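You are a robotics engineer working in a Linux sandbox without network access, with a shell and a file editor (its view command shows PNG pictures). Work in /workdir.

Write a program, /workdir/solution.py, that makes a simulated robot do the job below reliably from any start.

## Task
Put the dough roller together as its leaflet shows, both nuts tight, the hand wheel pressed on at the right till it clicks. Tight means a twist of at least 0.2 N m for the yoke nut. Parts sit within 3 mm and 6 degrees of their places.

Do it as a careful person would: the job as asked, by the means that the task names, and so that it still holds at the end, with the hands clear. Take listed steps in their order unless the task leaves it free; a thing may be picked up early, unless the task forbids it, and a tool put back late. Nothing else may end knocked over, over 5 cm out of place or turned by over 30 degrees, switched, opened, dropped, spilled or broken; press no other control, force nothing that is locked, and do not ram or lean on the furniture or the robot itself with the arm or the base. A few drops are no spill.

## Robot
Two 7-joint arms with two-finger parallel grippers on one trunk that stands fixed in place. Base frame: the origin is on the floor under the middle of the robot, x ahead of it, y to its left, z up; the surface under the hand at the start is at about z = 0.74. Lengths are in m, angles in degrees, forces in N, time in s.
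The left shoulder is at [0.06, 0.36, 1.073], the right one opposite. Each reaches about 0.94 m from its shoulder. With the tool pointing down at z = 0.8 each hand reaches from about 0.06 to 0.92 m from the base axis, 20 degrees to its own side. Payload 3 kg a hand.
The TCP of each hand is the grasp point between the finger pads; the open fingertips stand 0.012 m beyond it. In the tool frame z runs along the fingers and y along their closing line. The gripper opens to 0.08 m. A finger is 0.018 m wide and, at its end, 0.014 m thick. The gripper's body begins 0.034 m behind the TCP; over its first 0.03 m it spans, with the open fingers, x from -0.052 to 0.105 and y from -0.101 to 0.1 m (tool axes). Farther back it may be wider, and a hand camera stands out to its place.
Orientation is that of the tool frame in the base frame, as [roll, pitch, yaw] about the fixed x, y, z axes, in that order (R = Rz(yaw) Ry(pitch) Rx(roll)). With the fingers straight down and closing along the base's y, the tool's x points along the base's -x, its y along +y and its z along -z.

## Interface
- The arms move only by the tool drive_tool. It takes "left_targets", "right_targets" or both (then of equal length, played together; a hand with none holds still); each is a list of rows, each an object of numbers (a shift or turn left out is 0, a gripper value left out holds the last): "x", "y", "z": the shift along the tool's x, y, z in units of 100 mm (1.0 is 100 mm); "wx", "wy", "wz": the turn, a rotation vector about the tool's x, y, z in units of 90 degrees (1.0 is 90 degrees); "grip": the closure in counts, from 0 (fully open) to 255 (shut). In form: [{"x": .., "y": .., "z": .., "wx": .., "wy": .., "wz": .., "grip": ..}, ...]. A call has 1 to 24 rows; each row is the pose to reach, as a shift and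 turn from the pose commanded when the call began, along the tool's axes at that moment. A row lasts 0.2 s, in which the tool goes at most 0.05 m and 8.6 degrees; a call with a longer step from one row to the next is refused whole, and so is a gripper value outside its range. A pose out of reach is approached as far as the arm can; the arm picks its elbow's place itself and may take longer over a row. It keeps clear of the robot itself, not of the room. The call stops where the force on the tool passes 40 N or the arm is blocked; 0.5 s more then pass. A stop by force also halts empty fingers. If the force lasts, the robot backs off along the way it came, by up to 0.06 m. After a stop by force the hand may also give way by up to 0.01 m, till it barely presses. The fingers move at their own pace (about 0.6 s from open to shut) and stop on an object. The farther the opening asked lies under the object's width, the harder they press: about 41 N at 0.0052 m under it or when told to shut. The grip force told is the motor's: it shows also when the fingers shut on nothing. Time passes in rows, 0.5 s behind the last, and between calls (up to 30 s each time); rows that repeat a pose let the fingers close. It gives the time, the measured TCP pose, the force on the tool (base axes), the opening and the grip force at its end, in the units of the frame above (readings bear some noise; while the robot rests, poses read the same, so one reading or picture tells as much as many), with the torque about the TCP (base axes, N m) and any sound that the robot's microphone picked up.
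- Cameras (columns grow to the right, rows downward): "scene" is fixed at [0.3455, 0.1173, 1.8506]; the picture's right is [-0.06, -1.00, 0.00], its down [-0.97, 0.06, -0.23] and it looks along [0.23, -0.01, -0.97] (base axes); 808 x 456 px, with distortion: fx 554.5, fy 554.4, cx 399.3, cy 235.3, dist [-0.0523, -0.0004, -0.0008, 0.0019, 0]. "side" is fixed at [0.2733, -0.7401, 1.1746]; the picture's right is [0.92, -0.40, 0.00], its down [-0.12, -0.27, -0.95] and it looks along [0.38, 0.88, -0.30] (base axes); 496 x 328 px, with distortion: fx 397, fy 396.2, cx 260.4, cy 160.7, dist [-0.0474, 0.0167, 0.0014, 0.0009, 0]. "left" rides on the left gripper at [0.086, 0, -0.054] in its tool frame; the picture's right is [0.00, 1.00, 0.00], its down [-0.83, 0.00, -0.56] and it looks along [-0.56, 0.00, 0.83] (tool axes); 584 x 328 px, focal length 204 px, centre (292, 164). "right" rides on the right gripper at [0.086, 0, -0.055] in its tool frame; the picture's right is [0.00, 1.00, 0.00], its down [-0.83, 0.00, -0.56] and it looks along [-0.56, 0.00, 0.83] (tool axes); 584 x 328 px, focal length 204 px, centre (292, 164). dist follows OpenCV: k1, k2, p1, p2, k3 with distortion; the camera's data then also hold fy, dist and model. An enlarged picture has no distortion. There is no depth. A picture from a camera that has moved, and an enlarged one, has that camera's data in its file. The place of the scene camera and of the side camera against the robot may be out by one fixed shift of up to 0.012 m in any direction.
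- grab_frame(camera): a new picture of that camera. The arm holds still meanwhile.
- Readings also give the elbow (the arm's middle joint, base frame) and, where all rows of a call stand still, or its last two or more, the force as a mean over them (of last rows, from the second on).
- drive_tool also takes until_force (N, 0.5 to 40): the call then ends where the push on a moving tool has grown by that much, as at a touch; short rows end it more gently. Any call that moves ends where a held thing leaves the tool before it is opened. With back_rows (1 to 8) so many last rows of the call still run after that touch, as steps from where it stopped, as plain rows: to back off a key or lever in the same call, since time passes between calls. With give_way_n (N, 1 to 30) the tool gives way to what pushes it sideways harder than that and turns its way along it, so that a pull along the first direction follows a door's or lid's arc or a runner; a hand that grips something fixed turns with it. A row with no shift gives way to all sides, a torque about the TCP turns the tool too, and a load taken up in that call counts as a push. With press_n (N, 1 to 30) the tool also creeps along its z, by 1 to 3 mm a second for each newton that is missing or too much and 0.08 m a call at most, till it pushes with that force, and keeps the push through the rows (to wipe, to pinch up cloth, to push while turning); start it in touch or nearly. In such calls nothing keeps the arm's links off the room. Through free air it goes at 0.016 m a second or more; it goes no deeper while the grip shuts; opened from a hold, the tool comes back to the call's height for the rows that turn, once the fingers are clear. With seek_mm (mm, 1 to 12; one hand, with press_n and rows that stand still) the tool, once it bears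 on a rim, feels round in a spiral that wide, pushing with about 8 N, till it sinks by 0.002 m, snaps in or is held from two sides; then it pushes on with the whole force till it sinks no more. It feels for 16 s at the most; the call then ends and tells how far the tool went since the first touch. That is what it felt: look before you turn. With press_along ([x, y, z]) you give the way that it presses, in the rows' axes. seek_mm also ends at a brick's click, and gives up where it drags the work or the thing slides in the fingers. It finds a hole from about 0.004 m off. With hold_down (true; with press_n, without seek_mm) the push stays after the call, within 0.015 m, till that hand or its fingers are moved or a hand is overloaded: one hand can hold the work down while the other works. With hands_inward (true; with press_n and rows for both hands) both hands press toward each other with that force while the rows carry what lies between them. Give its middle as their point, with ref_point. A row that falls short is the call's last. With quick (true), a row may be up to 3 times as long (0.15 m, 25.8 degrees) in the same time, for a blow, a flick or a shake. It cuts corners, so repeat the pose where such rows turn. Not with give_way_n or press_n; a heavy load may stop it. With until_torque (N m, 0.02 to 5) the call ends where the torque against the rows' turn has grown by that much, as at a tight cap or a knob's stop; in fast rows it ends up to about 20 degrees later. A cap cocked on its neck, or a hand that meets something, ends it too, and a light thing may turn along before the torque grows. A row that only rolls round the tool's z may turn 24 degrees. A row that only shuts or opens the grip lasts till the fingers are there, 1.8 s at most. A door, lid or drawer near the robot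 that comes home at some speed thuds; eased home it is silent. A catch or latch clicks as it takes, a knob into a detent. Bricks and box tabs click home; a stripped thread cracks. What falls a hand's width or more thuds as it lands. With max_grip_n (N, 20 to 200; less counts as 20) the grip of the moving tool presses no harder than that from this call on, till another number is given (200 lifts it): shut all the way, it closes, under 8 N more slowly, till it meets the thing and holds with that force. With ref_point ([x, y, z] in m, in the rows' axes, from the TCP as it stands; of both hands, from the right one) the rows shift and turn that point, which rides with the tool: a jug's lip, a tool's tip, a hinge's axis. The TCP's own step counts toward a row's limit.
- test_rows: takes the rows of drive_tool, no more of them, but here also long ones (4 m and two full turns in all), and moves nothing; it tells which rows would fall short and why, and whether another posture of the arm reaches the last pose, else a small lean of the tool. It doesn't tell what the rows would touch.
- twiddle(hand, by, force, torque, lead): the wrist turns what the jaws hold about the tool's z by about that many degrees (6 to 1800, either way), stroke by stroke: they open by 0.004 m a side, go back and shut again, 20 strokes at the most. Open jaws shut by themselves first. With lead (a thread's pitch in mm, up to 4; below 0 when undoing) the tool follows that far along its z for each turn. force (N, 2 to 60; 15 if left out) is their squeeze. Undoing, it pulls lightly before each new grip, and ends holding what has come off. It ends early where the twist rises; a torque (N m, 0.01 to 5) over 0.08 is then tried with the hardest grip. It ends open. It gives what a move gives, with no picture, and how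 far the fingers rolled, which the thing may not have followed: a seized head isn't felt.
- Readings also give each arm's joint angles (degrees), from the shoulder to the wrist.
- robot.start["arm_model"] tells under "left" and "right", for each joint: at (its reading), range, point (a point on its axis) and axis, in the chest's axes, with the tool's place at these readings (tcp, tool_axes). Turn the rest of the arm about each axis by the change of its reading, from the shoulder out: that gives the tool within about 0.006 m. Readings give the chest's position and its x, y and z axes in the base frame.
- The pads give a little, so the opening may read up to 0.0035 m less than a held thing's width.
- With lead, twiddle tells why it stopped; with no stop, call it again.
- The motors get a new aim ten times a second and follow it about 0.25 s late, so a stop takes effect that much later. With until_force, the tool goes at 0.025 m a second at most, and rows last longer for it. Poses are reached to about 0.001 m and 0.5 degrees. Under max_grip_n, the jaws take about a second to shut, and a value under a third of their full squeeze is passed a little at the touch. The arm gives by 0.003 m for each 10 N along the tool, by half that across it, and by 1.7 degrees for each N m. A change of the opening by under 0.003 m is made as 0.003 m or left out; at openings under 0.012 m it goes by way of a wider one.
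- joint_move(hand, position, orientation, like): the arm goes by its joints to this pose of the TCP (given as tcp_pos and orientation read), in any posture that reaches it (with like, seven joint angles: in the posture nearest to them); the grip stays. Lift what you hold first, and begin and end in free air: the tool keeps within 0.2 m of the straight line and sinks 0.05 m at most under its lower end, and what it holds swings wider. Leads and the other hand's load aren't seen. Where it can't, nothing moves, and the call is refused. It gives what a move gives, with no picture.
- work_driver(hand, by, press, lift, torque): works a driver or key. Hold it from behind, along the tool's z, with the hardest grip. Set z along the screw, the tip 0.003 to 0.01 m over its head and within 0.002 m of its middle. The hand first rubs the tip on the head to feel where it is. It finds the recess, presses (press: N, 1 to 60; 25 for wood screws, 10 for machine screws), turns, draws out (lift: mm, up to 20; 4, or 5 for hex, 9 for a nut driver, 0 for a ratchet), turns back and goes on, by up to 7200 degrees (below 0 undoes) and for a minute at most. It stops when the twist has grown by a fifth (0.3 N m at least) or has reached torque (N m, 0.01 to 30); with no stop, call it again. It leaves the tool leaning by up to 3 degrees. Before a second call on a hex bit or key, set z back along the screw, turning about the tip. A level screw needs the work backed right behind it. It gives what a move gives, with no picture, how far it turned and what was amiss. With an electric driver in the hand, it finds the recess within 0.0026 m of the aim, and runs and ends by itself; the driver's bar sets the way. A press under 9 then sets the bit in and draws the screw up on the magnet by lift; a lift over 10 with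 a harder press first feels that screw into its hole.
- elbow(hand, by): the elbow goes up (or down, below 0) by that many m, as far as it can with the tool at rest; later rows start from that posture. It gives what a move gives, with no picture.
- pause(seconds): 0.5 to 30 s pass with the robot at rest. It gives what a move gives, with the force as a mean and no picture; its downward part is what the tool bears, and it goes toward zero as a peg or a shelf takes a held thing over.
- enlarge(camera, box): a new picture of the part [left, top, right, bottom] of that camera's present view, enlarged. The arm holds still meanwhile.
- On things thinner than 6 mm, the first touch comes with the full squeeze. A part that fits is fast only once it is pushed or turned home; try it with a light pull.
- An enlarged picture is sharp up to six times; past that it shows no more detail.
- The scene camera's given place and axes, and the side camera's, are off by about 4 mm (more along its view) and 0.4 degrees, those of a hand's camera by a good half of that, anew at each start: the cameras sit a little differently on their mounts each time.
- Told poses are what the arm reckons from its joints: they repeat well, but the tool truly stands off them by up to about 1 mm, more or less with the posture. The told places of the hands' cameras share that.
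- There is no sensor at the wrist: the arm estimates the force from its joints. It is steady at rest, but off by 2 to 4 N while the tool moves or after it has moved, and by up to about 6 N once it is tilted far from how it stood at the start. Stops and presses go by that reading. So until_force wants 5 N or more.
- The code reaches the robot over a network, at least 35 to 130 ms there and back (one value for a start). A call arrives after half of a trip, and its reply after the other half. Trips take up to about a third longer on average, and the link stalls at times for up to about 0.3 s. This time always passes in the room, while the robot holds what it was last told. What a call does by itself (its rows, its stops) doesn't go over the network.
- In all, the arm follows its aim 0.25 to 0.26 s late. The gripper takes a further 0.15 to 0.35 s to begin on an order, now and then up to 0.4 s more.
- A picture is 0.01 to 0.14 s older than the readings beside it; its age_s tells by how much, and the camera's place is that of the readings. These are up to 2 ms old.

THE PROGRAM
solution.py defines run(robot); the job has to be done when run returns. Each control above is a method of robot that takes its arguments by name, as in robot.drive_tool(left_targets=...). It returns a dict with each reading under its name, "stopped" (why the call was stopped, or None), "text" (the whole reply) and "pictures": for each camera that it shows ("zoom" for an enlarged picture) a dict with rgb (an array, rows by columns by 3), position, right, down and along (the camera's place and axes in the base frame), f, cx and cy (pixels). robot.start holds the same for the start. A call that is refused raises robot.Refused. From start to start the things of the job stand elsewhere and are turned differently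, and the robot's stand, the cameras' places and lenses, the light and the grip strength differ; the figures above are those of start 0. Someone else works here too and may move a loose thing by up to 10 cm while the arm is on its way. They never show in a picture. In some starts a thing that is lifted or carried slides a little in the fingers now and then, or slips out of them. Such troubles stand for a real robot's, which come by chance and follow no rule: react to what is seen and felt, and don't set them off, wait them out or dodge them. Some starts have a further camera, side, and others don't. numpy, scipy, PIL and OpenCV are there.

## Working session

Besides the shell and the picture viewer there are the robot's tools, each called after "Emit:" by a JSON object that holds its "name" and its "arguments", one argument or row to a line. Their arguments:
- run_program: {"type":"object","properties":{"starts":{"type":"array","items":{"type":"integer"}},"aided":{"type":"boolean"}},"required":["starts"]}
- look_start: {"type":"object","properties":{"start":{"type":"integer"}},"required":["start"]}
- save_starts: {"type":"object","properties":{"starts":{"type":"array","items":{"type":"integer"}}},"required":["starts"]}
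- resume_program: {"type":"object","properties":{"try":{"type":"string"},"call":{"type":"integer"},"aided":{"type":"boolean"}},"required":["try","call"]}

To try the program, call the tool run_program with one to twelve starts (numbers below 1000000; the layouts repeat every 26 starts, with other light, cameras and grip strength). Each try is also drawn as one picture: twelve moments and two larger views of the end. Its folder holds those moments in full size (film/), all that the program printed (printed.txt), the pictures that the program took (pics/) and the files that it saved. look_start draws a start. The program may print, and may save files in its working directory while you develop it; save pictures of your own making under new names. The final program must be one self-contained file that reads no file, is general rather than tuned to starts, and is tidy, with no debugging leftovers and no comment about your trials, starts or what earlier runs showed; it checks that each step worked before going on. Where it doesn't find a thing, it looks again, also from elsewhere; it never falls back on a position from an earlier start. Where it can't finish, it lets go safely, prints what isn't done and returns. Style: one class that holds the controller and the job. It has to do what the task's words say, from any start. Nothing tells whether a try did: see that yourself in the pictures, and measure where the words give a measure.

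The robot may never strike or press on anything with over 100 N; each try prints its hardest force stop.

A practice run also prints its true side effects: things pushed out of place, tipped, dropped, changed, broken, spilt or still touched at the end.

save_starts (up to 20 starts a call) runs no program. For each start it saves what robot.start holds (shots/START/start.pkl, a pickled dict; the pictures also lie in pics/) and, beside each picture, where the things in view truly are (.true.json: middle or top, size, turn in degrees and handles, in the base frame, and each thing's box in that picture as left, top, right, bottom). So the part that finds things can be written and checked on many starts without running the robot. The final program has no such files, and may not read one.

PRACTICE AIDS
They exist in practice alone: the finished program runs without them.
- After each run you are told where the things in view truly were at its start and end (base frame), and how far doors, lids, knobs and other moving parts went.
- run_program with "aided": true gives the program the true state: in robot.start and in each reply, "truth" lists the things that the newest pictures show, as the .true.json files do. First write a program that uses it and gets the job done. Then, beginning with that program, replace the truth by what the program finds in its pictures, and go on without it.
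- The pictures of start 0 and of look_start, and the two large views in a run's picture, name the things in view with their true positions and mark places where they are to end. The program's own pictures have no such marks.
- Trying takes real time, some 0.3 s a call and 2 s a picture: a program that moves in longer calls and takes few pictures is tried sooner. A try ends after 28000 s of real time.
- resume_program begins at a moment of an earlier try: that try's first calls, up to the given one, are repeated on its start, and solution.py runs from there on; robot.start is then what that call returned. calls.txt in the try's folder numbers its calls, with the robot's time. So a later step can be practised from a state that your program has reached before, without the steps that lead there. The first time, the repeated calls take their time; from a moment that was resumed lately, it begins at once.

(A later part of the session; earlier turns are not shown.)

```bash
cd /workdir; python3 lg.py 043_start19 | cut -c1-330 | head -70
```

```text
<move bearing left cost 3.7 lift 25.3 w 24/40 to S(75.0 0.0 55.7 | 0.0 0.0  #93 L0.53/49 f1.1 f0.5 S0.62/65,F0.59 f0.3 S0.61/58,F0.61 f0.6 f0.5 C0.48/27 [-0.25  0.02  0.3 ] !120 test_rows left  left hand would fall short: row 8, 9, 10, 11, 13 (row 8: joint 4 at its end (1 is at the shoulder) 
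<move bearing left cost 8.6 lift 27.8 w 24/40 to S(-75.0 0.0 55.7 | 0.0 0.0 #119 L0.60/58 f0.5 f0.3 !134 drive_tool left stopped in row 4 (left hand): the held thing left the tool; the commanded pose is now the measured **travel FAILED cpu 0.** **insert FAILED cpu 0.** **review #134 t146** !163 test_rows left  left hand would fa
<move bearing left cost 7.5 lift 29.4 w 24/40 to S(-75.0 0.0 55.7 | 0.0 0.0 #162 L0.56/57 f0.7 f0.4 S0.67/60,F0.54 f0.4 S0.67/60,F0.54 f0.4 f0.6 C0.53/46 [-0.43 -0.29 -0.33] 
<move drive roller left cost 2.4 lift 0.0 w 36/46 to S(0.0 0.0 66.7 | -6.0  #191 L0.32/68 f0.4 f0.4 S0.48/42,F0.62 f0.4 S0.44/49,F0.61 f0.4 f1.1 C0.41/61 [-0.14  0.36  0.35] 
<move spacer left cost 1.7 lift 0.0 w 24/40 to S(-75.0 0.0 85.0 | 0.0 0.0 0 #217 L0.66/64 f0.6 f0.2 S0.60/65,F0.55 f0.7 S0.61/63,F0.56 f0.5 f1.3 C0.60/47 [-0.09  0.03  0.43] 
<move spacer left cost 2.7 lift 0.0 w 24/40 to S(75.0 0.0 85.0 | 0.0 0.0 0. #242 L0.66/64 f0.6 f0.6 S0.56/59,F0.60 f0.6 S0.58/54,F0.62 f0.4 f1.3 C0.54/46 [-0.3   0.48 -0.09] 
<move pressure roller left cost 0.0 lift 0.0 w 36/52 to S(0.0 0.0 103.3 | 6 #274 L0.52/89 f0.8 f0.7 S0.40/46,F0.57 f0.8 S0.41/58,F0.62 f0.3 f1.9 C0.52/73 [ 0.2  -0.48  0.54] 
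<move yoke left cost 1.2 lift 0.0 w 60/76 to S(-75.0 0.0 116.6 | 0.0 0.0 18 #306 L0.67/90 f0.3 f0.7 !320 drive_tool left stopped in row 5 (left hand): the held thing left the tool; the commanded pose is now the measured **travel FAILED cpu 0.** **insert FAILED cpu 0.** **review #320 t365** 
<move yoke right cost 2.4 lift 0.0 w 32/48 to (512.8 148.1 757.4 | 0.0 0.0  #349 L0.76/99 f0.3 f0.4 f2.5 L0.75/100 
<move yoke left cost 0.5 lift 0.0 w 60/76 to S(-75.0 0.0 116.6 | 0.0 0.0 0. #372 L0.57/68 f0.7 f0.4 S0.49/70,F0.50 f0.9 S0.65/74,F0.51 f0.5 f1.5 C0.77/108 [-0.08  0.48 -0.47] 
<move yoke left cost 6.4 lift 0.0 w 60/76 to (515.7 588.1 758.6 | 180.0 7.5 #403 L0.74/66 f0.7 f0.8 f2.3 L0.65/103 
<move yoke left cost 0.5 lift 0.0 w 60/76 to S(75.0 0.0 116.6 | 180.0 0.0 0 #426 L0.61/74 f0.3 f0.5 S0.67/94,F0.60 f0.4 S0.66/91,F0.63 f0.6 f1.7 C0.83/115 [ 0.2  -0.31 -0.76] 
<move nut left cost 1.7 lift 0.0 w 28/44 to S(-75.0 19.2 129.6 | 0.0 0.0 -6 #456 L0.46/34 f0.3 f0.6 S0.39/27,F0.52 f0.6 S0.39/28,F0.48 f4.1 !513 drive_tool left stopped in row 20 (left hand): the torque grew by the amount asked; the commanded pose is now the  !518 drive_tool left stopped in row 13 (left hand): the torque grew by
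<move nut left cost 2.1 lift 0.0 w 28/44 to S(75.0 19.2 129.6 | 0.0 0.0 -40 #567 L0.31/19 **locate FAILED cpu 0.** **review #575 t779** 
<move nut left cost 2.2 lift 0.0 w 28/44 to S(75.0 19.2 129.6 | 0.0 0.0 -20 #672 L0.55/43 f0.7 f0.6 S0.46/36,F0.42 f0.4 S0.49/39,F0.40 f3.3 !757 drive_tool left stopped in row 11 (left hand): the torque grew by the amount asked; the commanded pose is now the  !762 drive_tool left stopped in row 5 (left hand): the torque grew by 
<move chute left cost 0.9 lift 0.0 w 63/79 to (512.8 148.1 758.4 | 0.0 0.0  #815 L0.63/106 f0.4 f0.6 f0.6 L0.01/-38 **locate FAILED cpu 1.** **set_down FAILED cpu ** **review #837 t1165** **locate FAILED cpu 1.** 
<move chute left cost 0.9 lift 0.0 w 63/79 to (512.8 148.1 758.4 | 0.0 0.0  #884 L0.64/111 f0.6 f0.5 f0.5 L0.01/-38 **locate FAILED cpu 1.** **set_down FAILED cpu ** **review #906 t1247** **locate FAILED cpu 1.** 
<move chute left cost 0.9 lift 0.0 w 63/79 to (512.8 148.1 758.4 | 0.0 0.0  #945 L0.65/107 f0.4 f0.8 f0.3 L0.01/-37 **locate FAILED cpu 1.** **set_down FAILED cpu ** **review #967 t1322** **locate FAILED cpu 1.** 
<move chute left cost 0.9 lift 0.0 w 63/79 to (512.8 148.1 758.4 | 0.0 0.0  #1006 L0.68/115 f0.5 f0.4 f0.1 L0.01/-37 **locate FAILED cpu 1.** **set_down FAILED cpu ** **review #1028 t1395** **locate FAILED cpu 1.** 
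<move chute left cost 0.9 lift 0.0 w 63/79 to (512.8 148.1 758.4 | 0.0 0.0  #1067 L0.67/113 f0.6 f0.3 f0.2 L0.01/-36 **locate FAILED cpu 1.** **set_down FAILED cpu ** **review #1089 t1470** **locate FAILED cpu 1.** 
<move chute left cost 0.9 lift 0.0 w 63/79 to (512.8 148.1 758.4 | 0.0 0.0  #1128 L0.67/114 f0.6 f0.6 f0.5 L0.01/-37 **locate FAILED cpu 1.** **set_down FAILED cpu ** **review #1150 t1544** **locate FAILED cpu 1.** 
<move chute left cost 0.9 lift 0.0 w 63/79 to (512.8 148.1 758.4 | 0.0 0.0  #1189 L0.66/111 f0.5 f0.6 f0.6 L0.01/-37 **locate FAILED cpu 1.** **set_down FAILED cpu ** **review #1211 t1620** **locate FAILED cpu 1.** 
<move chute left cost 0.9 lift 0.0 w 63/79 to (512.8 148.1 758.4 | 0.0 0.0  #1250 L0.63/106 f0.7 f0.7 f0.3 L0.01/-36 **locate FAILED cpu 1.** **set_down FAILED cpu ** **review #1272 t1694** **locate FAILED cpu 1.** 
<move chute left cost 0.9 lift 0.0 w 63/79 to (512.8 148.1 758.4 | 0.0 0.0  #1311 L0.66/111 f0.2 f0.4 f0.5 L0.01/-37 **locate FAILED cpu 1.** **set_down FAILED cpu ** **review #1333 t1766** **locate FAILED cpu 1.** 
<move chute left cost 0.9 lift 0.0 w 63/79 to (512.8 148.1 758.4 | 0.0 0.0  #1379 L0.67/113 f0.4 f0.4 f0.4 L0.01/-37 **locate FAILED cpu 1.** **set_down FAILED cpu ** **review #1401 t1847** **locate FAILED cpu 1.** 
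<move chute left cost 0.9 lift 0.0 w 63/79 to (512.8 148.1 758.4 | 0.0 0.0  #1440 L0.67/117 f0.7 f0.3 f0.5 L0.01/-38 **locate FAILED cpu 1.** **set_down FAILED cpu ** **review #1462 t1922** **locate FAILED cpu 1.** 
<move chute left cost 0.9 lift 0.0 w 63/79 to (512.8 148.1 758.4 | 0.0 0.0  #1501 L0.53/55 f0.6 f0.7 f0.5 L0.01/-37 **locate FAILED cpu 1.** **set_down FAILED cpu ** **review #1523 t1996** **locate FAILED cpu 1.** 
<move chute left cost 0.9 lift 0.0 w 63/79 to (512.8 148.1 758.4 | 0.0 0.0  #1562 L0.67/115 f0.4 f0.3 f0.3 L0.01/-37 **locate FAILED cpu 1.** **set_down FAILED cpu ** **review #1584 t2072** **locate FAILED cpu 1.** 
<move chute left cost 0.9 lift 0.0 w 63/79 to (512.8 148.1 758.4 | 0.0 0.0  #1624 L0.48/55 f0.3 f0.3 f0.7 L0.01/-38 **locate FAILED cpu 1.** **set_down FAILED cpu ** **review #1646 t2148** **locate FAILED cpu 1.** 
<move chute left cost 0.9 lift 0.0 w 63/79 to (512.8 148.1 758.4 | 0.0 0.0  #1685 L0.66/108 f0.4 f0.6 f0.2 L0.01/-38 **locate FAILED cpu 1.** **set_down FAILED cpu ** **review #1707 t2224** **locate FAILED cpu 1.** 
<move chute left cost 0.9 lift 0.0 w 63/79 to (512.8 148.1 758.4 | 0.0 0.0  #1746 L0.66/110 f0.3 f0.4 f0.9 L0.01/-36 **locate FAILED cpu 1.** **set_down FAILED cpu ** **review #1768 t2301** **locate FAILED cpu 1.** 
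<move chute left cost 0.9 lift 0.0 w 63/79 to (512.8 148.1 758.4 | 0.0 0.0  #1807 L0.67/114 f0.4 f0.5 f0.3 L0.01/-36 **locate FAILED cpu 1.** **set_down FAILED cpu ** **review #1829 t2374** **locate FAILED cpu 1.** 
<move chute left cost 0.9 lift 0.0 w 63/79 to (512.8 148.1 758.4 | 0.0 0.0  #1876 L0.63/107 f0.6 f0.5 f0.6 L0.01/-37 **locate FAILED cpu 1.** **set_down FAILED cpu ** **review #1898 t2456** **locate FAILED cpu 1.** 
<move chute left cost 0.5 lift 0.0 w 14/30 to S(0.0 48.0 84.7 | 0.0 0.0 0.0 #2031 L0.68/147 f0.8 f0.2 S0.58/124,F0.36 f0.2 S0.41/101,F0.42 f0.4 f0.8 C0.72/120 [-0.29  0.03 -0.66] 
<move chute left cost 0.8 lift 1.5 w 14/30 to S(0.0 -48.0 84.7 | 0.0 0.0 0. #2057 L0.74/173 f0.5 f0.4 S0.67/141,F0.38 f0.5 S0.72/151,F0.27 f0.4 f0.2 C0.67/160 [ 1.23 -0.78 -0.45] 
<move hand wheel left cost 3.0 lift 0.0 w 11/27 to S(101.8 0.0 66.7 | -15.0 #2083 L0.50/92 f0.8 **take FAILED cpu 0.0** **review #2098 t2686** 
<move hand wheel left cost 3.1 lift 0.0 w 11/27 to S(101.8 0.0 66.7 | 25.0  #2114 L0.37/64 
<move hand wheel left cost 2.6 lift 0.0 w 11/27 to S(101.8 0.0 66.7 | 25.0  #2122 L0.45/63 f0.5 f0.2 S0.45/78,F0.24 f0.5 S0.45/97,F0.00 f0.5 f0.8 !2153 drive_tool left  heard: snap C0.43/52 [-0.22  0.   -0.64]
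```

```bash
cd /workdir; awk '/> plan #815/,/> plan #884/' runs/043_start19/log.txt | cut -c1-210 | head -70; echo ......; awk '/> plan #567/,/> plan #672/' runs/043_start19/log.txt | cut -c1-200 | head -70
```

```text
> plan #815 t1131 [<chute (302.4 654.3 758.4 | 0.0 0.0 87.4)>, <chute (302.1 652.1 758.6 | -0.1 -0.1 87.5)>]
< plan <move chute left cost 0.9 lift 0.0 w 63/79 grasp (3.0 -0.2 11.6 | 180.0 -16.0 176.6) to (512.8 148.1 758.4 | 0.0 0.0 -60.0)> cpu 3.8
   . 819  (396.6 384.5 966.0 | 179.9 -12.0 -86.8) F [0.5, 2.2, 0.7] T [0.03, 0.19, -0.07] w 79.0 
> locate #822 t1142 left <chute (302.4 654.3 758.4 | 0.0 0.0 87.4)>
   fit305 p823 chute 0.62/105 (304.7 652.6 759.0 | -0.1 -0.1 87.6) d [-1.56 -2.38  0.6  -0.11 -0.09  0.18] n4
   fit306 p823 chute 0.63/106 (304.7 652.6 759.2 | -0.2 -0.1 87.6) d [-0.05  0.01  0.17 -0.08  0.03 -0.  ] n2
   rec307 p823 chute 0.63/106 (304.7 652.6 759.2 | -0.2 -0.1 87.6)
> take #823 t1142
   . 825 9 (305.1 655.8 771.1 | -180.0 -15.7 -95.8) F [0.6, 1.8, -0.2] T [-0.02, 0.24, -0.1] w 79.0 
   feel left 0.4 [ 0.05  0.28 -0.34] wrist err [ 4. -2.  1.] [ 6.  3. -1.] bend 28 str 359 Q left [-44.3, 18.6, -6.2, 147.5, 22.3, 29.0, 12.8]
   . 826  (305.0 655.7 770.8 | -180.0 -15.7 -95.8) F [0.4, 1.5, -0.1] T [-0.01, 0.24, -0.07] w 0.0 
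   . 827 16 (304.5 655.4 800.8 | -180.0 -15.7 -95.8) F [0.2, 1.2, -0.4] T [-0.22, 0.0, -0.07] w 0.0 
   feel left 0.6 [-0.36 -0.46  0.  ] wrist err [ 3. -2.  1.] [ 5.  2. -1.] bend 32 str 352 Q left [-43.1, 13.1, -8.1, 148.9, 19.2, 32.9, 15.5]
> set_down #827 t1150
   fit308 p833 chute 0.01/-67 (513.4 147.5 803.3 | 0.1 0.4 -60.0) d [-0.1   0.04 -0.01  0.02  0.18 -0.  ] n1
   fit309 p833 chute 0.01/-49 (517.3 139.5 806.4 | -0.5 -9.9 -60.0) d [  8.76  -0.5    3.1   -0.6  -10.1   -0.02] n36
   . 834 7 (514.0 145.8 768.0 | 179.9 -16.1 116.8) F [0.6, 0.8, 1.3] T [-0.15, -0.09, -0.01] w 0.0 
   feel left 0.6 [-0.41  0.45  0.03] wrist err [6. 5. 0.] [ 0. 10.  2.] bend 39 str 472 Q left [18.3, 30.7, 8.3, 124.8, -22.0, 39.9, -18.4]
   . 835  (514.0 145.8 768.0 | 179.9 -16.1 116.8) F [0.6, 0.8, 1.1] T [-0.15, -0.09, -0.01] w 6.1 
 > locate #836 t1165 left <chute (512.6 148.7 758.4 | 0.0 0.0 -59.8)>
    fit310 p837 chute 0.01/-53 (521.8 136.8 758.4 | 0.0 0.0 -53.2) d [14.87  2.   -0.01  0.02  0.    6.6 ] n4
    fit311 p837 chute 0.01/-38 (521.6 136.6 758.4 | -180.0 -0.0 -52.9) d [   0.07   -0.32   -0.   -180.     -0.46   -0.  ] n2
    rec312 p837 chute 0.02/-36 (511.9 148.3 758.5 | 180.0 -0.0 -60.2)
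 < locate FAILED cpu 1.2
< set_down FAILED cpu 2.3
> review #837 t1165
 > find_frame #837 t1165
    fit313 p844 frame 0.53/259 (472.1 374.9 753.4 | 0.3 -0.1 158.7) d [-0.04 -0.38  0.   -0.   -0.   -0.22] n1
    fit314 p844 frame 0.53/257 (472.0 374.9 753.4 | -0.3 0.1 -21.3) d [ 0.01  0.37  0.    0.    0.   -0.22] n1
 > locate #844 t1174 scene <chute (512.6 148.7 758.4 | 0.0 0.0 -59.8)>
    fit315 p845 chute 0.00/-112 (512.3 149.4 758.4 | 0.0 0.0 -60.8) d [-0.79  0.14  0.    0.    0.   -1.03] n4
    fit316 p845 chute 0.00/-89 (512.2 149.5 758.4 | 180.0 0.0 -60.9) d [ -0.12  -0.01   0.   180.    -0.06  -0.  ] n2
    rec317 p845 chute 0.00/-57 (527.0 131.0 778.2 | -166.5 13.5 175.8)
 < locate FAILED cpu 1.3
 > locate #845 t1174 scene <hand wheel (539.4 -9.3 791.0 | 18.0 0.0 -90.3)>
    fit318 p846 hand wheel 0.48/105 (539.3 -9.3 791.0 | 18.0 0.0 -90.2) d [-0.03 -0.08  0.03  0.    0.01  0.02] n4
 > locate #846 t1174 scene <chute (302.1 652.1 758.6 | -0.1 -0.1 87.5)>
    fit319 p847 chute 0.60/128 (302.3 654.3 758.6 | -0.1 -0.1 87.4) d [ 2.22 -0.03 -0.   -0.    0.   -0.09] n4
 > find_parts #847 t1174
  > search #847 t1174
     rec320 p856 chute 0.07/-8 (186.7 176.1 767.2 | 173.9 18.1 88.2)
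     rec321 p857 chute 0.04/29 (478.5 -25.5 758.4 | 180.0 0.0 173.3)
     rec322 p858 chute 0.10/22 (418.3 345.0 774.4 | 180.0 0.0 158.9)
     rec323 p859 chute 0.09/4 (399.4 383.6 774.4 | 180.0 0.0 69.1)
     rec324 p860 chute 0.05/-33 (237.6 179.9 770.4 | 162.6 16.2 86.0)
     rec325 p861 chute 0.02/-15 (711.1 -118.0 758.9 | 159.6 -3.1 1.5)
     rec326 p862 chute 0.05/32 (374.6 -13.2 760.7 | -0.7 -1.9 173.4)
     rec327 p863 chute 0.02/-31 (558.8 -113.2 773.1 | -20.8 -17.7 6.8)
     rec328 p864 chute 0.03/-43 (681.3 -154.6 746.4 | -180.0 0.0 89.9)
     rec329 p865 chute 0.07/-12 (201.2 54.3 746.4 | 180.0 0.0 108.6)
  > search #873 t1202
     rec330 p875 chute 0.04/-3 (200.3 559.7 771.1 | 164.7 16.3 86.0)
     rec331 p876 chute 0.23/41 (302.1 655.8 758.8 | -0.1 -0.0 87.4)
     rec332 p877 chute 0.03/-14 (233.0 544.9 767.9 | -19.4 9.8 85.8)
     rec333 p878 chute 0.06/-40 (330.4 556.9 752.5 | 3.5 3.3 179.0)
     rec334 p879 chute 0.13/-8 (302.6 669.8 758.9 | -0.1 0.1 87.7)
     rec335 p880 chute 0.29/36 (383.2 677.4 779.7 | 177.9 24.6 178.9)
     rec336 p881 chute 0.05/-20 (307.2 569.8 780.6 | -166.9 -14.2 171.6)
     rec337 p882 chute 0.02/-25 (291.1 753.3 770.4 | -170.9 12.7 89.4)
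     rec338 p883 chute 0.08/-11 (294.5 675.4 779.8 | 156.8 14.7 81.2)
     rec339 p884 chute 0.77/186 (302.0 652.1 758.6 | -0.0 0.0 87.5)
> plan #884 t1202 [<chute (302.1 652.1 758.6 | -0.1 -0.1 87.5)>, <chute (302.0 652.1 758.6 | -0.0 0.0 87.5)>]
......
> plan #567 t772 [<nut (311.5 123.9 758.4 | 0.0 0.0 0.0)>]
< plan <move nut left cost 2.1 lift 0.0 w 28/44 grasp (1.7 -1.4 10.3 | 180.0 -12.0 140.0) to S(75.0 19.2 129.6 | 0.0 0.0 -40.0)> cpu 0.2
   . 571  (537.4 330.1 959.6 | -180.0 0.6 179.5) F [1.4, 2.7, 0.1] T [-0.24, -0.01, -0.25] w 43.5 
> locate #574 t779 left <nut (311.5 123.9 758.4 | 0.0 0.0 0.0)>
   fit229 p575 nut 0.31/19 (313.1 124.0 758.7 | -0.0 0.0 0.0) d [ 1.66  0.14  0.26 -0.02  0.    0.  ] n4
   fit230 p575 nut 0.31/19 (313.1 124.1 758.9 | -0.0 0.0 0.0) d [-0.07  0.05  0.19 -0.02 -0.    0.  ] n1
   rec231 p575 nut 0.31/19 (313.1 124.1 758.9 | -0.0 0.0 0.0)
< locate FAILED cpu 0.5
> review #575 t779
 > find_frame #575 t779
    fit232 p580 frame 0.57/293 (472.5 374.8 753.1 | 0.1 -0.4 158.7) d [-0.38 -1.59  0.01 -0.   -0.   -0.  ] n1
    fit233 p580 frame 0.57/287 (472.5 374.8 753.1 | -0.1 0.4 -21.3) d [ 0.36  1.59  0.01  0.    0.   -0.01] n1
 > locate #580 t785 scene <chute (302.4 654.3 758.4 | 0.0 0.0 87.4)>
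    fit234 p581 chute 0.55/67 (302.4 654.0 758.4 | 0.0 0.0 87.4) d [-0.26  0.02  0.    0.    0.   -0.03] n4
 > locate #581 t785 scene <hand wheel (539.4 -9.3 791.0 | 18.0 0.0 -90.3)>
    fit235 p582 hand wheel 0.47/105 (539.3 -9.3 791.0 | 18.0 0.0 -90.2) d [ 0.03 -0.04  0.01  0.    0.01  0.04] n4
 > locate #582 t785 scene <chute (302.1 652.1 758.6 | -0.1 -0.1 87.5)>
    fit236 p583 chute 0.60/127 (302.3 654.3 758.6 | -0.1 -0.1 87.4) d [ 2.17 -0.06 -0.   -0.    0.   -0.09] n4
 > find_parts #583 t785
  > search #583 t785
     rec237 p592 nut 0.68/70 (311.6 123.9 758.4 | 0.0 0.0 0.0)
     rec238 p593 nut 0.06/-34 (223.1 123.5 746.4 | 0.0 0.0 0.0)
     rec239 p594 nut 0.05/-28 (419.1 -33.2 758.4 | 0.0 0.0 0.0)
     rec240 p595 nut 0.14/-17 (383.7 -19.7 762.4 | 19.2 -3.8 -1.3)
     rec241 p596 nut 0.12/-24 (404.5 0.5 758.4 | 0.0 0.0 0.0)
     rec242 p597 nut 0.04/-26 (189.1 -168.8 746.4 | 0.0 0.0 0.0)
     rec243 p598 nut 0.03/-24 (405.5 473.7 774.1 | 0.0 0.0 0.0)
     rec244 p599 nut 0.02/-34 (223.7 824.2 746.4 | 0.0 0.0 0.0)
     rec245 p600 nut 0.08/-32 (229.6 843.4 746.4 | 0.0 0.0 0.0)
     rec246 p601 nut 0.06/-28 (474.4 305.5 774.1 | 0.0 0.0 0.0)
  > search #608 t804
     rec247 p610 nut 0.10/-26 (221.0 834.1 746.3 | -0.0 -0.0 0.0)
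     rec248 p611 nut 0.04/-26 (195.3 657.7 746.4 | -0.0 -0.0 0.0)
     rec249 p612 nut 0.07/-33 (191.7 833.8 746.4 | 0.0 -0.0 0.0)
     rec250 p613 nut 0.05/-34 (220.2 815.2 746.4 | 0.0 0.0 -0.0)
     rec251 p614 nut 0.06/-21 (280.5 703.3 758.4 | 0.0 -0.0 -0.0)
     rec252 p615 nut 0.01/-33 (426.0 692.1 758.4 | -0.0 -0.0 0.0)
     rec253 p616 nut 0.02/-37 (220.2 776.1 746.4 | 0.0 0.0 0.0)
     rec254 p617 nut 0.01/-26 (342.6 692.3 758.4 | -0.0 -0.0 -0.0)
     rec255 p618 nut 0.02/-31 (352.3 696.5 758.3 | 0.0 -0.0 -0.0)
     rec256 p619 nut 0.01/-32 (480.4 691.4 758.4 | -0.0 0.0 0.0)
  > search #622 t812
     rec257 p624 nut 0.05/-29 (588.3 691.2 758.4 | 0.0 0.0 0.0)
     rec258 p625 nut 0.01/-36 (429.0 692.6 758.4 | -0.0 0.0 -0.0)
     rec259 p626 nut 0.01/-35 (526.8 691.4 758.4 | -0.0 0.0 -0.0)
     rec260 p627 nut 0.02/-34 (441.7 692.3 758.4 | -0.0 -0.0 -0.0)
     rec261 p628 nut 0.07/-30 (472.9 552.2 758.5 | 0.0 0.0 0.0)
     rec262 p629 nut 0.01/-37 (482.6 646.8 758.4 | 0.0 0.0 0.0)
     rec263 p630 nut 0.01/-35 (529.1 691.5 758.4 | -0.0 -0.0 -0.0)
     rec264 p631 nut 0.02/-34 (545.8 653.7 758.5 | -0.0 0.0 -0.0)
     rec265 p632 nut 0.01/-34 (506.1 644.8 758.4 | 0.0 -0.0 -0.0)
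     rec266 p633 nut 0.05/-31 (576.3 650.1 758.4 | 0.0 0.0 0.0)
  > search #637 t822
     rec267 p639 nut 0.04/-14 (417.6 471.7 758.4 | -0.0 0.0 -0.0)
     rec268 p640 nut 0.09/-25 (189.4 489.7 746.3 | -0.0 -0.0 0.0)
     rec269 p641 nut 0.08/-25 (217.8 498.3 746.4 | -0.0 -0.0 0.0)
     rec270 p642 nut 0.16/-8 (442.4 458.2 763.4 | 13.4 -15.3 -2.2)
     rec271 p643 nut 0.03/-17 (420.2 424.0 774.1 | -0.0 0.0 0.0)
     rec272 p644 nut 0.03/-33 (164.6 354.3 746.4 | 0.0 0.0 0.0)
     rec273 p645 nut 0.05/-16 (242.5 449.1 750.6 | -2.6 -31.0 -0.2)
     rec274 p646 nut 0.07/-23 (245.9 345.2 746.4 | -0.0 -0.0 -0.0)
     rec275 p647 nut 0.02/-21 (286.3 609.9 758.3 | -0.0 -0.0 -0.0)
     rec276 p648 nut 0.01/-37 (433.1 500.0 758.4 | 0.0 -0.0 -0.0)
  > search #654 t835
     rec277 p656 nut 0.10/-26 (519.1 398.2 774.0 | 0.0 -0.0 -0.0)
     rec278 p657 nut 0.03/-31 (494.1 430.1 774.1 | 0.0 0.0 -0.0)
     rec279 p658 nut 0.08/-30 (513.3 401.1 774.2 | -0.0 -0.0 0.0)
     rec280 p659 nut 0.06/-28 (419.1 460.7 774.1 | 0.0 -0.0 0.0)
     rec281 p660 nut 0.15/3 (457.7 444.0 778.6 | 14.0 15.2 2.2)
     rec282 p661 nut 0.13/-12 (542.6 413.6 778.3 | 15.1 -13.7 -1.7)
```

```bash
cd /workdir; cat sf.py; grep -n "rec0.* chute" runs/043_start19/log.txt | head -24 | cut -c1-150; grep -n "chute 0\.[2-9].*(3[67][0-9]\.[0-9] -" runs/043_start19/log.txt | cut -c1-150 | head; python3 sf.py 043_start19 326 229 331 335
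```

```text
from off import *
# sf.py RUN n n ... : montage of fits (pN = bare picture)
ims=[]
for a in sys.argv[2:]:
    if a[0]=='p': ims.append(pic(sys.argv[1],int(a[1:])).rgb[...,::-1].copy()); continue
    r=fitrec(sys.argv[1],int(a)); ims.append(draw(r.pics[0],[(r.what.shape,r.where)],r.others))
mont(ims,min(len(ims),3 if len(ims)>4 else 2),'v/m.png',1)
24:    rec015 p57 chute 0.58/121 (302.4 654.3 758.4 | 0.0 0.0 87.4)
25:    rec016 p58 chute 0.02/-5 (188.3 176.0 750.6 | 174.3 -1.4 90.1)
26:    rec017 p59 chute 0.02/22 (298.6 549.0 764.3 | 5.1 3.4 89.4)
27:    rec018 p60 chute 0.07/22 (419.5 344.8 772.4 | 180.0 0.0 158.9)
28:    rec019 p61 chute 0.07/-19 (272.7 196.5 774.7 | 174.1 -13.4 15.1)
29:    rec020 p62 chute 0.05/-18 (239.0 194.0 767.3 | 167.8 15.3 86.6)
30:    rec021 p63 chute 0.08/-23 (203.5 -197.8 772.4 | -172.9 23.4 106.9)
31:    rec022 p64 chute 0.15/11 (398.6 381.6 778.6 | 176.3 4.3 67.8)
32:    rec023 p65 chute 0.05/22 (478.5 -25.5 758.4 | 180.0 0.0 173.4)
33:    rec024 p66 chute 0.05/26 (374.8 -13.6 758.4 | 0.0 0.0 173.5)
48:    rec038 p89 chute 0.08/2 (404.9 677.6 758.3 | 180.0 0.2 -0.5)
49:    rec039 p90 chute 0.03/-7 (200.6 558.5 769.2 | 164.5 15.7 86.0)
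50:    rec040 p91 chute 0.06/-20 (306.5 569.5 780.0 | -166.3 -15.2 171.2)
51:    rec041 p92 chute 0.12/8 (502.1 677.1 758.3 | -0.0 -0.2 179.7)
52:    rec042 p93 chute 0.77/166 (302.1 652.1 758.6 | -0.1 -0.1 87.5)
1919:     rec873 p2031 chute 0.68/184 (376.9 -15.1 757.6 | 0.2 -0.1 173.0)
1924:   fit874 p2038 chute 0.68/145 (377.6 -12.6 759.0 | 0.1 -0.4 173.1) d [-0.38 -2.6   1.38 -0.06 -0.27  0.15] n4
1925:   fit875 p2038 chute 0.68/147 (377.7 -12.5 759.2 | 0.0 -0.4 173.1) d [-0.11 -0.08  0.25 -0.07 -0.    0.  ] n2
1926:   rec876 p2038 chute 0.68/147 (377.7 -12.5 759.3 | 0.0 -0.3 173.1)
```

View /workdir/v/m.png

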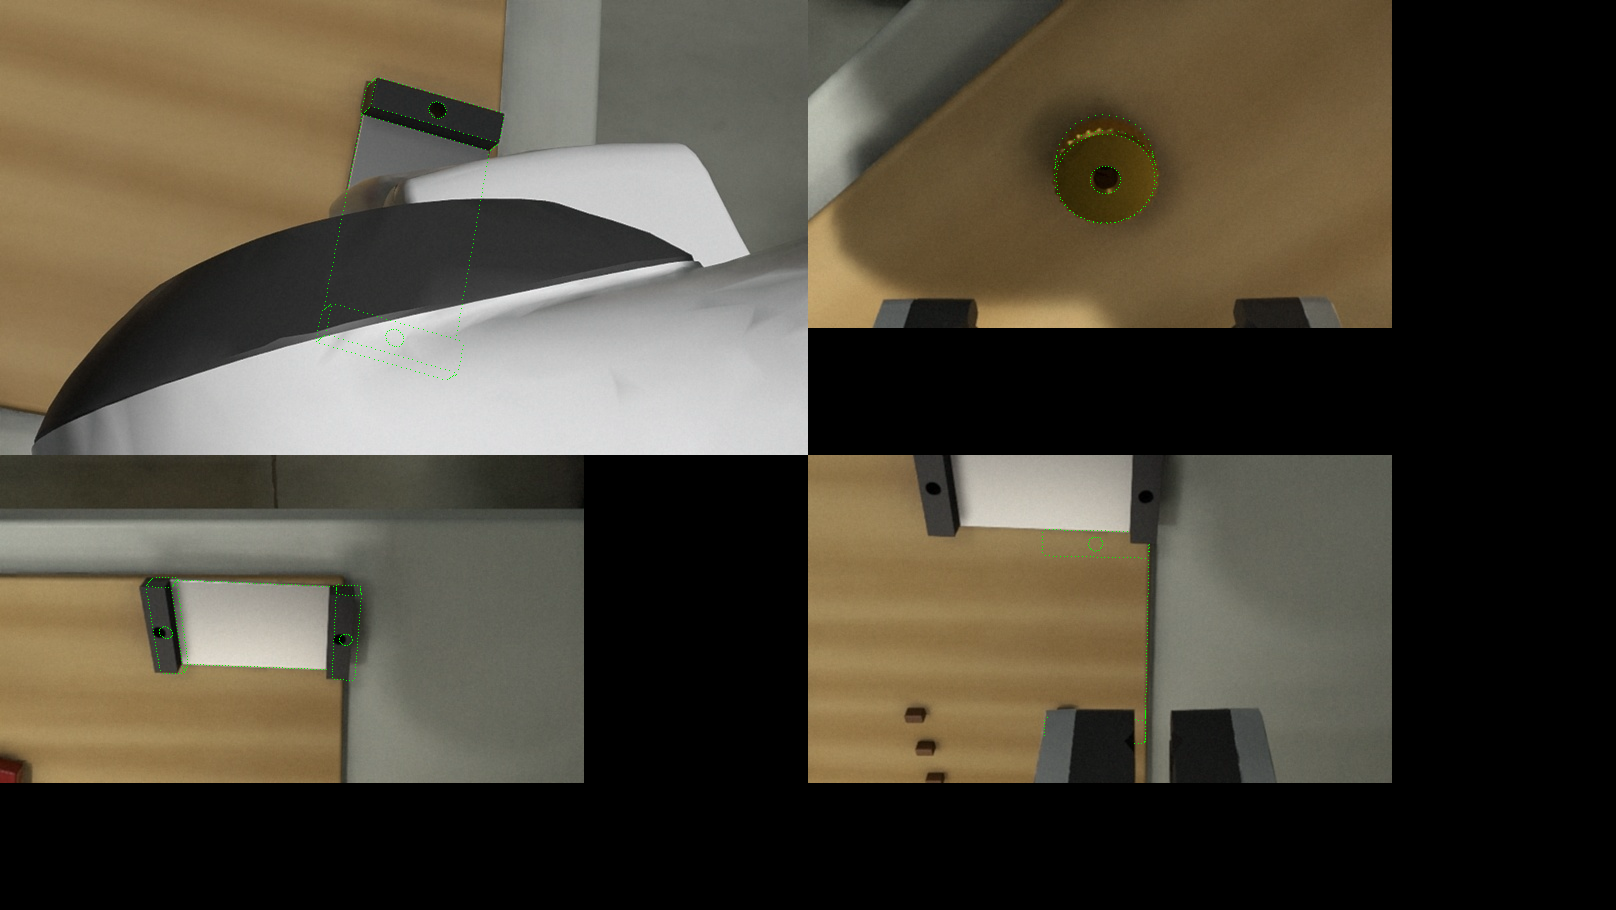

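```bash
cd /workdir; L=runs/043_start19/log.txt; awk '/> plan #119/,/> find_frame #134/' $L | cut -c1-200 | tail -12; echo ....; awk '/> take #31[0-9]/,/> find_frame #320/' $L | cut -c1-200 | tail -12; echo ....; awk '/> plan #2083/,/> take #21[23]/' $L | grep -v "frame" | cut -c1-200 | head -50
```

```text
> take #128 t137
   . 130 9 (292.0 424.1 768.3 | -179.7 -52.5 -57.0) F [-0.5, 1.9, 0.9] T [-0.25, -0.06, 0.14] w 39.9 
   feel left 0.5 [ 0.33  0.34 -0.05] wrist err [-0.  0. -0.] [-0.  0. -1.] bend 52 str 260 Q left [-44.2, 17.0, 1.7, 165.6, 82.8, 51.7, -3.3]
   . 131  (291.9 424.3 768.4 | -179.7 -52.5 -56.9) F [-1.1, 2.4, 0.8] T [-0.27, 0.06, 0.15] w 23.9 
   . 132 16 (291.9 424.2 798.7 | -179.7 -52.5 -56.9) F [-1.0, 2.8, -1.2] T [-0.29, -0.07, -0.04] w 23.9 
   feel left 0.3 [ 0.04 -0.09 -0.3 ] wrist err [-0.  0.  0.] [-0.  0.  0.] bend 53 str 240 Q left [-43.9, 8.1, 1.1, 169.2, 78.7, 52.8, 3.1]
> insert #132 t145
    ! 134 drive_tool left stopped in row 4 (left hand): the held thing left the tool; the commanded pose is now the measured one 
 < travel FAILED cpu 0.1 left (547.5 354.1 910.0 | -179.8 -52.7 -111.3)
< insert FAILED cpu 0.1
> review #134 t146
 > find_frame #134 t146
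....
> take #314 t355
   . 316 9 (330.1 207.7 767.8 | -179.8 -14.7 -164.5) F [0.6, 0.1, 1.6] T [0.11, -0.11, -0.33] w 75.4 
   feel left 0.3 [ 0.06  0.28 -0.19] wrist err [ 0.  5. -1.] [-5.  5.  1.] bend 19 str 287 Q left [22.8, 12.9, 6.9, 161.4, 29.5, 18.3, 16.1]
   . 317  (330.0 207.9 767.9 | -179.9 -14.6 -164.5) F [0.6, 0.0, 1.7] T [0.11, -0.09, -0.34] w 59.3 
   . 318 16 (329.5 207.7 797.5 | -179.9 -14.7 -164.5) F [0.5, -0.1, 0.2] T [0.15, -0.11, -0.06] w 59.3 
   feel left 0.7 [-0.39 -0.37  0.4 ] wrist err [0. 1. 0.] [-1.  2.  0.] bend 24 str 274 Q left [23.7, 5.6, 5.1, 163.2, 25.0, 23.7, 20.3]
> insert #318 t363
    ! 320 drive_tool left stopped in row 5 (left hand): the held thing left the tool; the commanded pose is now the measured one 
 < travel FAILED cpu 0.1 left (545.8 346.4 907.6 | -179.8 -15.2 158.6)
< insert FAILED cpu 0.1
> review #320 t365
 > find_frame #320 t365
....
> plan #2083 t2661 [<hand wheel (539.4 -9.3 791.0 | 18.0 0.0 -90.3)>]
< plan <move hand wheel left cost 3.0 lift 0.0 w 11/27 grasp (22.0 37.1 7.7 | -165.0 0.0 -180.0) to S(101.8 0.0 66.7 | -15.0 0.0 0.0)> cpu 0.8
   . 2087  (449.4 457.1 921.4 | 179.5 -15.8 -110.9) F [-0.1, -0.9, -0.1] T [-0.15, 0.01, -0.17] w 27.4 
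> locate #2092 t2674 left <hand wheel (539.4 -9.3 791.0 | 18.0 0.0 -90.3)>
   fit902 p2093 hand wheel 0.49/90 (541.6 -8.6 791.6 | 18.5 0.7 -90.2) d [-0.7   2.26 -0.1   0.53  0.69 -0.16] n4
   fit903 p2093 hand wheel 0.50/92 (541.6 -8.5 791.9 | 19.2 0.6 -90.2) d [-0.09  0.14  0.25  0.62 -0.12  0.06] n3
   rec904 p2093 hand wheel 0.49/91 (541.6 -8.6 792.0 | 18.0 0.4 -90.2)
> take #2093 t2674
   . 2095 9 (574.6 -31.3 811.5 | 176.0 -0.7 89.7) F [-1.5, 0.4, 0.0] T [-0.18, -0.24, 0.02] w 27.4 
   feel left 0.8 [ 0.69 -0.24 -0.36] wrist err [7. 6. 0.] [-0. 13.  0.] bend 33 str 552 Q left [29.2, 37.4, 8.6, 106.7, -14.5, 34.2, -42.4]
   . 2096  (574.6 -31.3 811.5 | 176.0 -0.7 89.7) F [-1.6, 0.4, 0.0] T [-0.18, -0.24, 0.02] w 0.0 
   . 2097  (574.5 -31.3 811.5 | 176.0 -0.7 89.7) F [-1.5, 0.4, -0.1] T [-0.18, -0.23, 0.02] w 27.0 
< take FAILED cpu 0.0
> review #2098 t2686
 > locate #2105 t2694 scene <hand wheel (541.6 -8.5 791.9 | 19.2 0.6 -90.2)>
    fit907 p2106 hand wheel 0.48/119 (538.8 -8.8 791.9 | 19.2 0.6 -90.4) d [ 0.25 -2.68  0.93  0.   -0.07 -0.19] n4
 > find_parts #2106 t2694
  > search #2106 t2694
> plan #2114 t2694 [<hand wheel (541.6 -8.5 791.9 | 19.2 0.6 -90.2)>]
< plan <move hand wheel left cost 3.1 lift 0.0 w 11/27 grasp (23.4 33.8 4.6 | 164.4 -15.4 -175.8) to S(101.8 0.0 66.7 | 25.0 0.0 0.0)> cpu 0.9
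   . 2118  (144.7 98.4 1172.9 | 179.9 0.0 108.0) F [-1.0, -0.4, 0.1] T [0.16, -0.23, -0.01] w 27.0 
> locate #2121 t2704 left <hand wheel (541.6 -8.5 791.9 | 19.2 0.6 -90.2)>
   fit908 p2122 hand wheel 0.30/50 (541.6 -8.4 792.2 | 19.2 0.5 -90.3) d [-0.16  0.07  0.26  0.06 -0.06 -0.07] n4
   fit909 p2122 hand wheel 0.37/64 (541.5 -8.4 792.3 | -2.1 0.5 -90.3) d [ -0.03  -0.03   0.15 -21.31   0.    -0.02] n3
   rec910 p2122 hand wheel 0.33/58 (541.7 -8.4 792.0 | 1.1 0.6 -90.2)
> plan #2122 t2704 [<hand wheel (541.5 -8.4 792.3 | -2.1 0.5 -90.3)>]
< plan <move hand wheel left cost 2.6 lift 0.0 w 11/27 grasp (23.4 33.8 4.6 | 164.4 -15.4 -175.8) to S(101.8 0.0 66.7 | 25.0 0.0 0.0)> cpu 0.7
   . 2126  (532.5 -31.9 870.2 | 144.8 -13.8 99.0) F [-1.7, 1.0, -0.2] T [-0.13, -0.02, -0.02] w 27.0 
> locate #2127 t2714 left <hand wheel (541.5 -8.4 792.3 | -2.1 0.5 -90.3)>
   fit911 p2128 hand wheel 0.45/64 (541.6 -8.5 792.1 | -3.5 0.6 -90.2) d [ 0.13  0.04 -0.2  -1.4   0.01  0.06] n4
   fit912 p2128 hand wheel 0.45/63 (541.6 -8.5 792.0 | -3.6 0.6 -90.2) d [ 0.02  0.02 -0.09 -0.16  0.01 -0.  ] n3
   rec913 p2128 hand wheel 0.44/65 (541.5 -8.6 791.5 | -2.2 0.7 -90.2)
> take #2128 t2714
```

```bash
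cd /workdir; for s in 19 20; do echo == $s; awk '/> screw/,/> check_seat/' runs/043_start$s/log.txt | grep -E "0\.(25|35) \[|> screw|torque grew" | awk '/> screw/{print; n=0; next} {print}' | cut -c1-150 | sed 's/drive_tool left stopped in//; s/(left hand).*//' | awk '/screw/{if(k)for(i=k-7;i<=k;i++)print b[i]; k=0; print; next}{b[++k]=$0}END{for(i=k-7;i<=k;i++)print b[i]}'; done; python3 lg.py 043_start20 | cut -c1-260 | tail -16
```

```text
== 19
> screw #483 t571
   ! 548  row 7 
   . 548  (537.2 330.2 889.6 | -180.0 0.7 -172.5) F [-0.1, 1.5, 0.5] T [0.09, -0.13, -0.17] w 26.2 0.35 [  5   6  -1 142   0  31  11]
   ! 553  row 3 
   . 553  (537.4 330.2 889.6 | -180.0 0.8 -143.3) F [0.6, 0.5, 0.9] T [-0.26, 0.09, -0.11] w 26.2 0.35 [  7   6  -3 142   0  31  41]
   ! 558  row 3 
   . 558  (537.5 330.4 889.6 | -180.0 0.7 -144.1) F [-0.5, 0.2, 0.0] T [-0.12, -0.21, -0.07] w 26.2 0.35 [  7   6  -3 142   0  31  40]
   ! 563  row 8 
   . 563  (537.7 330.3 889.6 | 180.0 0.6 179.3) F [1.0, 2.3, 1.0] T [-0.01, 0.06, 0.0] w 26.6 0.35 [  4   6   0 142   0  31   3]
> screw #702 t889
   ! 762  row 5 
   . 762  (397.3 385.9 892.2 | -180.0 -12.0 -112.8) F [2.5, -0.2, 0.5] T [-0.08, 0.07, -0.12] w 26.2 0.35 [ -6 -13  -1 163  17  37  46]
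   ! 767  row 4 
   . 767  (397.4 385.8 892.1 | -180.0 -12.1 -111.6) F [-0.5, 1.9, -0.1] T [0.01, -0.11, -0.19] w 26.2 0.35 [ -6 -13  -1 163  17  37  46]
   ! 772  row 4 
   . 772  (397.0 385.7 892.4 | -179.9 -12.2 -110.6) F [1.0, 0.1, 0.7] T [-0.03, 0.31, -0.28] w 26.2 0.35 [ -6 -13  -1 163  18  37  47]
   ! 777  row 5 
   . 777  (397.3 385.8 891.6 | -180.0 -12.1 -112.3) F [1.0, 0.3, 0.4] T [0.01, -0.17, 0.02] w 26.2 0.35 [ -6 -12  -1 163  17  37  46]
> screw #786 t1090
   ! 796  row 16 
   . 796  (399.4 383.5 896.1 | -179.9 -12.2 155.1) F [0.0, -0.1, -0.1] T [0.24, -0.03, -0.21] w 25.8 0.35 [  0 -11  -2 159  -8  43 -20]
   ! 801  row 2 
   . 801  (396.8 384.4 895.6 | 179.9 -11.9 -88.4) F [1.6, 0.7, 0.4] T [-0.24, 0.01, -0.06] w 26.0 0.35 [ -8 -15   2 166  23  33  65]
   ! 806  row 2 
   . 806  (396.8 384.3 895.8 | 180.0 -11.9 -87.3) F [-0.5, -0.3, 0.0] T [-0.19, 0.01, 0.11] w 26.0 0.35 [ -8 -15   2 166  24  32  66]
   ! 811  row 2 
   . 811  (396.8 384.2 895.8 | -180.0 -12.0 -87.7) F [0.8, -1.2, -0.2] T [0.01, -0.14, -0.02] w 26.0 0.35 [ -8 -15   2 166  24  33  66]
== 20
> screw #389 t486
   ! 450  row 13 
   . 450  (495.8 445.6 889.2 | 180.0 1.0 153.7) F [-1.3, 0.4, -0.5] T [0.02, -0.16, 0.22] w 26.3 0.35 [ -6   1  -5 149   2  29 -39]
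   ! 455  row 5 
   . 455  (495.8 445.8 889.2 | -180.0 0.9 -144.4) F [-1.2, 1.3, -1.3] T [0.03, 0.05, 0.36] w 26.2 0.35 [ -5   1  -6 149   0  29  25]
   ! 460  row 2 
   . 460  (495.8 445.9 889.2 | -180.0 0.9 -120.2) F [-0.8, 0.7, 0.0] T [0.0, 0.01, 0.0] w 26.5 0.35 [ -4   2  -7 149  -1  29  50]
   ! 465  row 5 
   . 465  (495.9 446.0 889.2 | -180.0 0.8 -145.6) F [-1.4, 0.9, -1.1] T [-0.49, -0.03, 0.14] w 26.2 0.35 [ -5   2  -6 149   0  29  24]
> screw #494 t710
   ! 554  row 2 
   . 554  (491.7 296.1 890.1 | -179.9 -11.7 -123.6) F [0.0, 0.3, -0.2] T [-0.3, -0.12, 0.14] w 26.5 0.35 [  4   2   2 145  17  39  49]
   ! 559  row 5 
   . 559  (492.2 294.9 890.3 | -180.0 -12.3 -150.2) F [-0.6, 0.1, -0.4] T [0.13, 0.11, 0.16] w 26.2 0.35 [  4   4   3 142  10  44  28]
   ! 564  row 13 
   . 564  (492.8 292.0 890.5 | -179.9 -12.2 146.9) F [-1.1, 1.0, -0.8] T [-0.29, 0.16, 0.2] w 26.2 0.35 [  5   5   6 141  -7  46 -18]
   ! 569  row 2 
   . 569  (491.5 295.5 889.7 | -180.0 -12.2 -125.2) F [1.0, 1.3, 0.0] T [-0.5, 0.03, 0.17] w 26.5 0.35 [  4   3   2 145  17  40  47]

<move bearing left cost 5.7 lift 38.3 w 24/40 to S(-75.0 0.0 55.7 | 0.0 0.0 #97 L0.60/61 f0.3 f0.7 S0.53/53,F0.56 f0.3 S0.56/52,F0.59 f0.3 f0.2 C0.52/37 [-0.36 -0.47  0.01] 
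<move bearing left cost 5.9 lift 0.0 w 38/54 to (428.9 711.8 762.9 | 0.0 0. #124 L0.50/61 f0.5 f0.2 f1.5 L0.64/80 
<move bearing left cost 4.6 lift 33.8 w 24/40 to S(75.0 0.0 55.7 | 0.0 0.0  #144 L0.58/57 f0.6 f0.7 S0.58/73,F0.55 f0.3 S0.63/75,F0.57 f0.7 f0.5 C0.56/40 [ 0.02  0.49 -0.19] 
<move drive roller left cost 1.6 lift 2.4 w 36/46 to S(0.0 0.0 66.7 | -18.0 #172 L0.33/70 f0.6 f0.4 S0.49/50,F0.57 f0.5 S0.39/34,F0.52 f0.3 f0.5 C0.41/63 [-0.09 -0.48  0.05] 
<move spacer left cost 0.6 lift 0.3 w 24/40 to S(75.0 0.0 85.0 | 0.0 0.0 18 #198 L0.66/75 f0.9 f0.5 S0.52/52,F0.55 f0.7 S0.55/57,F0.53 f0.7 f0.3 C0.47/46 [-0.02  0.15  0.13] 
<move spacer left cost 1.4 lift 1.7 w 24/40 to S(-75.0 0.0 85.0 | 0.0 0.0 1 #225 L0.68/67 f0.5 f0.9 S0.50/46,F0.56 f0.8 S0.50/43,F0.57 f0.5 f0.9 C0.51/40 [ 0.19  0.32  0.28] 
<move pressure roller left cost 0.0 lift 0.0 w 36/52 to S(0.0 0.0 103.3 | 6 #249 L0.67/98 f0.9 f0.6 S0.49/63,F0.47 f0.6 S0.50/73,F0.57 f0.3 f2.3 C0.52/67 [-0.28 -0.57  0.89] 
<move yoke left cost 1.1 lift 0.0 w 60/76 to S(-75.0 0.0 116.6 | 0.0 0.0 18 #280 L0.56/61 f0.1 f0.5 S0.54/76,F0.55 f0.4 S0.55/77,F0.55 f0.4 f1.8 C0.75/99 [ 0.67 -0.32  0.94] 
<move yoke right cost 1.1 lift 0.0 w 20/36 to (521.4 152.2 757.9 | 0.0 0.0  #307 L0.62/71 f0.3 f0.4 f2.4 L0.83/105 
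<move yoke left cost 0.5 lift 0.0 w 60/76 to S(75.0 0.0 116.6 | 0.0 0.0 180 #333 L0.45/63 f0.5 f0.3 S0.49/83,F0.47 f0.3 S0.52/87,F0.49 f0.6 f1.2 C0.69/90 [ 0.18 -0.44  0.25] 
<move nut left cost 1.7 lift 0.0 w 28/44 to S(-75.0 19.2 129.6 | 0.0 0.0 0. #364 L0.63/57 f0.3 f0.7 S0.44/34,F0.62 f0.7 S0.38/34,F0.60 f4.7 !445 drive_tool left stopped in row 12 (left hand): the torque grew by the amount asked; the commanded pose is now the  
<move nut left cost 2.6 lift 0.0 w 28/44 to S(75.0 19.2 129.6 | 0.0 0.0 160 #469 L0.61/54 f0.2 f0.2 S0.42/30,F0.51 f0.5 S0.46/34,F0.53 f4.8 !549 drive_tool left stopped in row 9 (left hand): the torque grew by the amount asked; the commanded pose is now the m 
<move chute left cost 0.5 lift 0.0 w 14/30 to S(0.0 -48.0 84.7 | 0.0 0.0 18 #573 L0.67/147 f0.6 f0.8 S0.52/101,F0.45 f0.6 S0.61/125,F0.49 f0.6 f2.2 C0.47/109 [ 0.66  0.15  1.23] 
<move chute left cost 0.8 lift 1.4 w 14/30 to S(0.0 48.0 84.7 | 0.0 0.0 180 #601 L0.71/159 f0.6 f0.5 S0.62/121,F0.30 f0.7 S0.58/108,F0.24 f0.5 f0.4 C0.69/124 [-0.54 -0.05  0.41] 
<move hand wheel left cost 0.1 lift 0.0 w 11/27 to S(101.8 0.0 66.7 | 15.0  #626 L0.49/103 f0.4 f0.5 S0.46/97,F0.45 f0.3 S0.42/40,F0.64 f0.6 f0.9 **press FAILED cpu 0.0** C0.58/63 [  0.16  -0.07  -0] f0.6 !676 drive_tool left  heard: snap C0.57/82 [ -0.14   0.
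```

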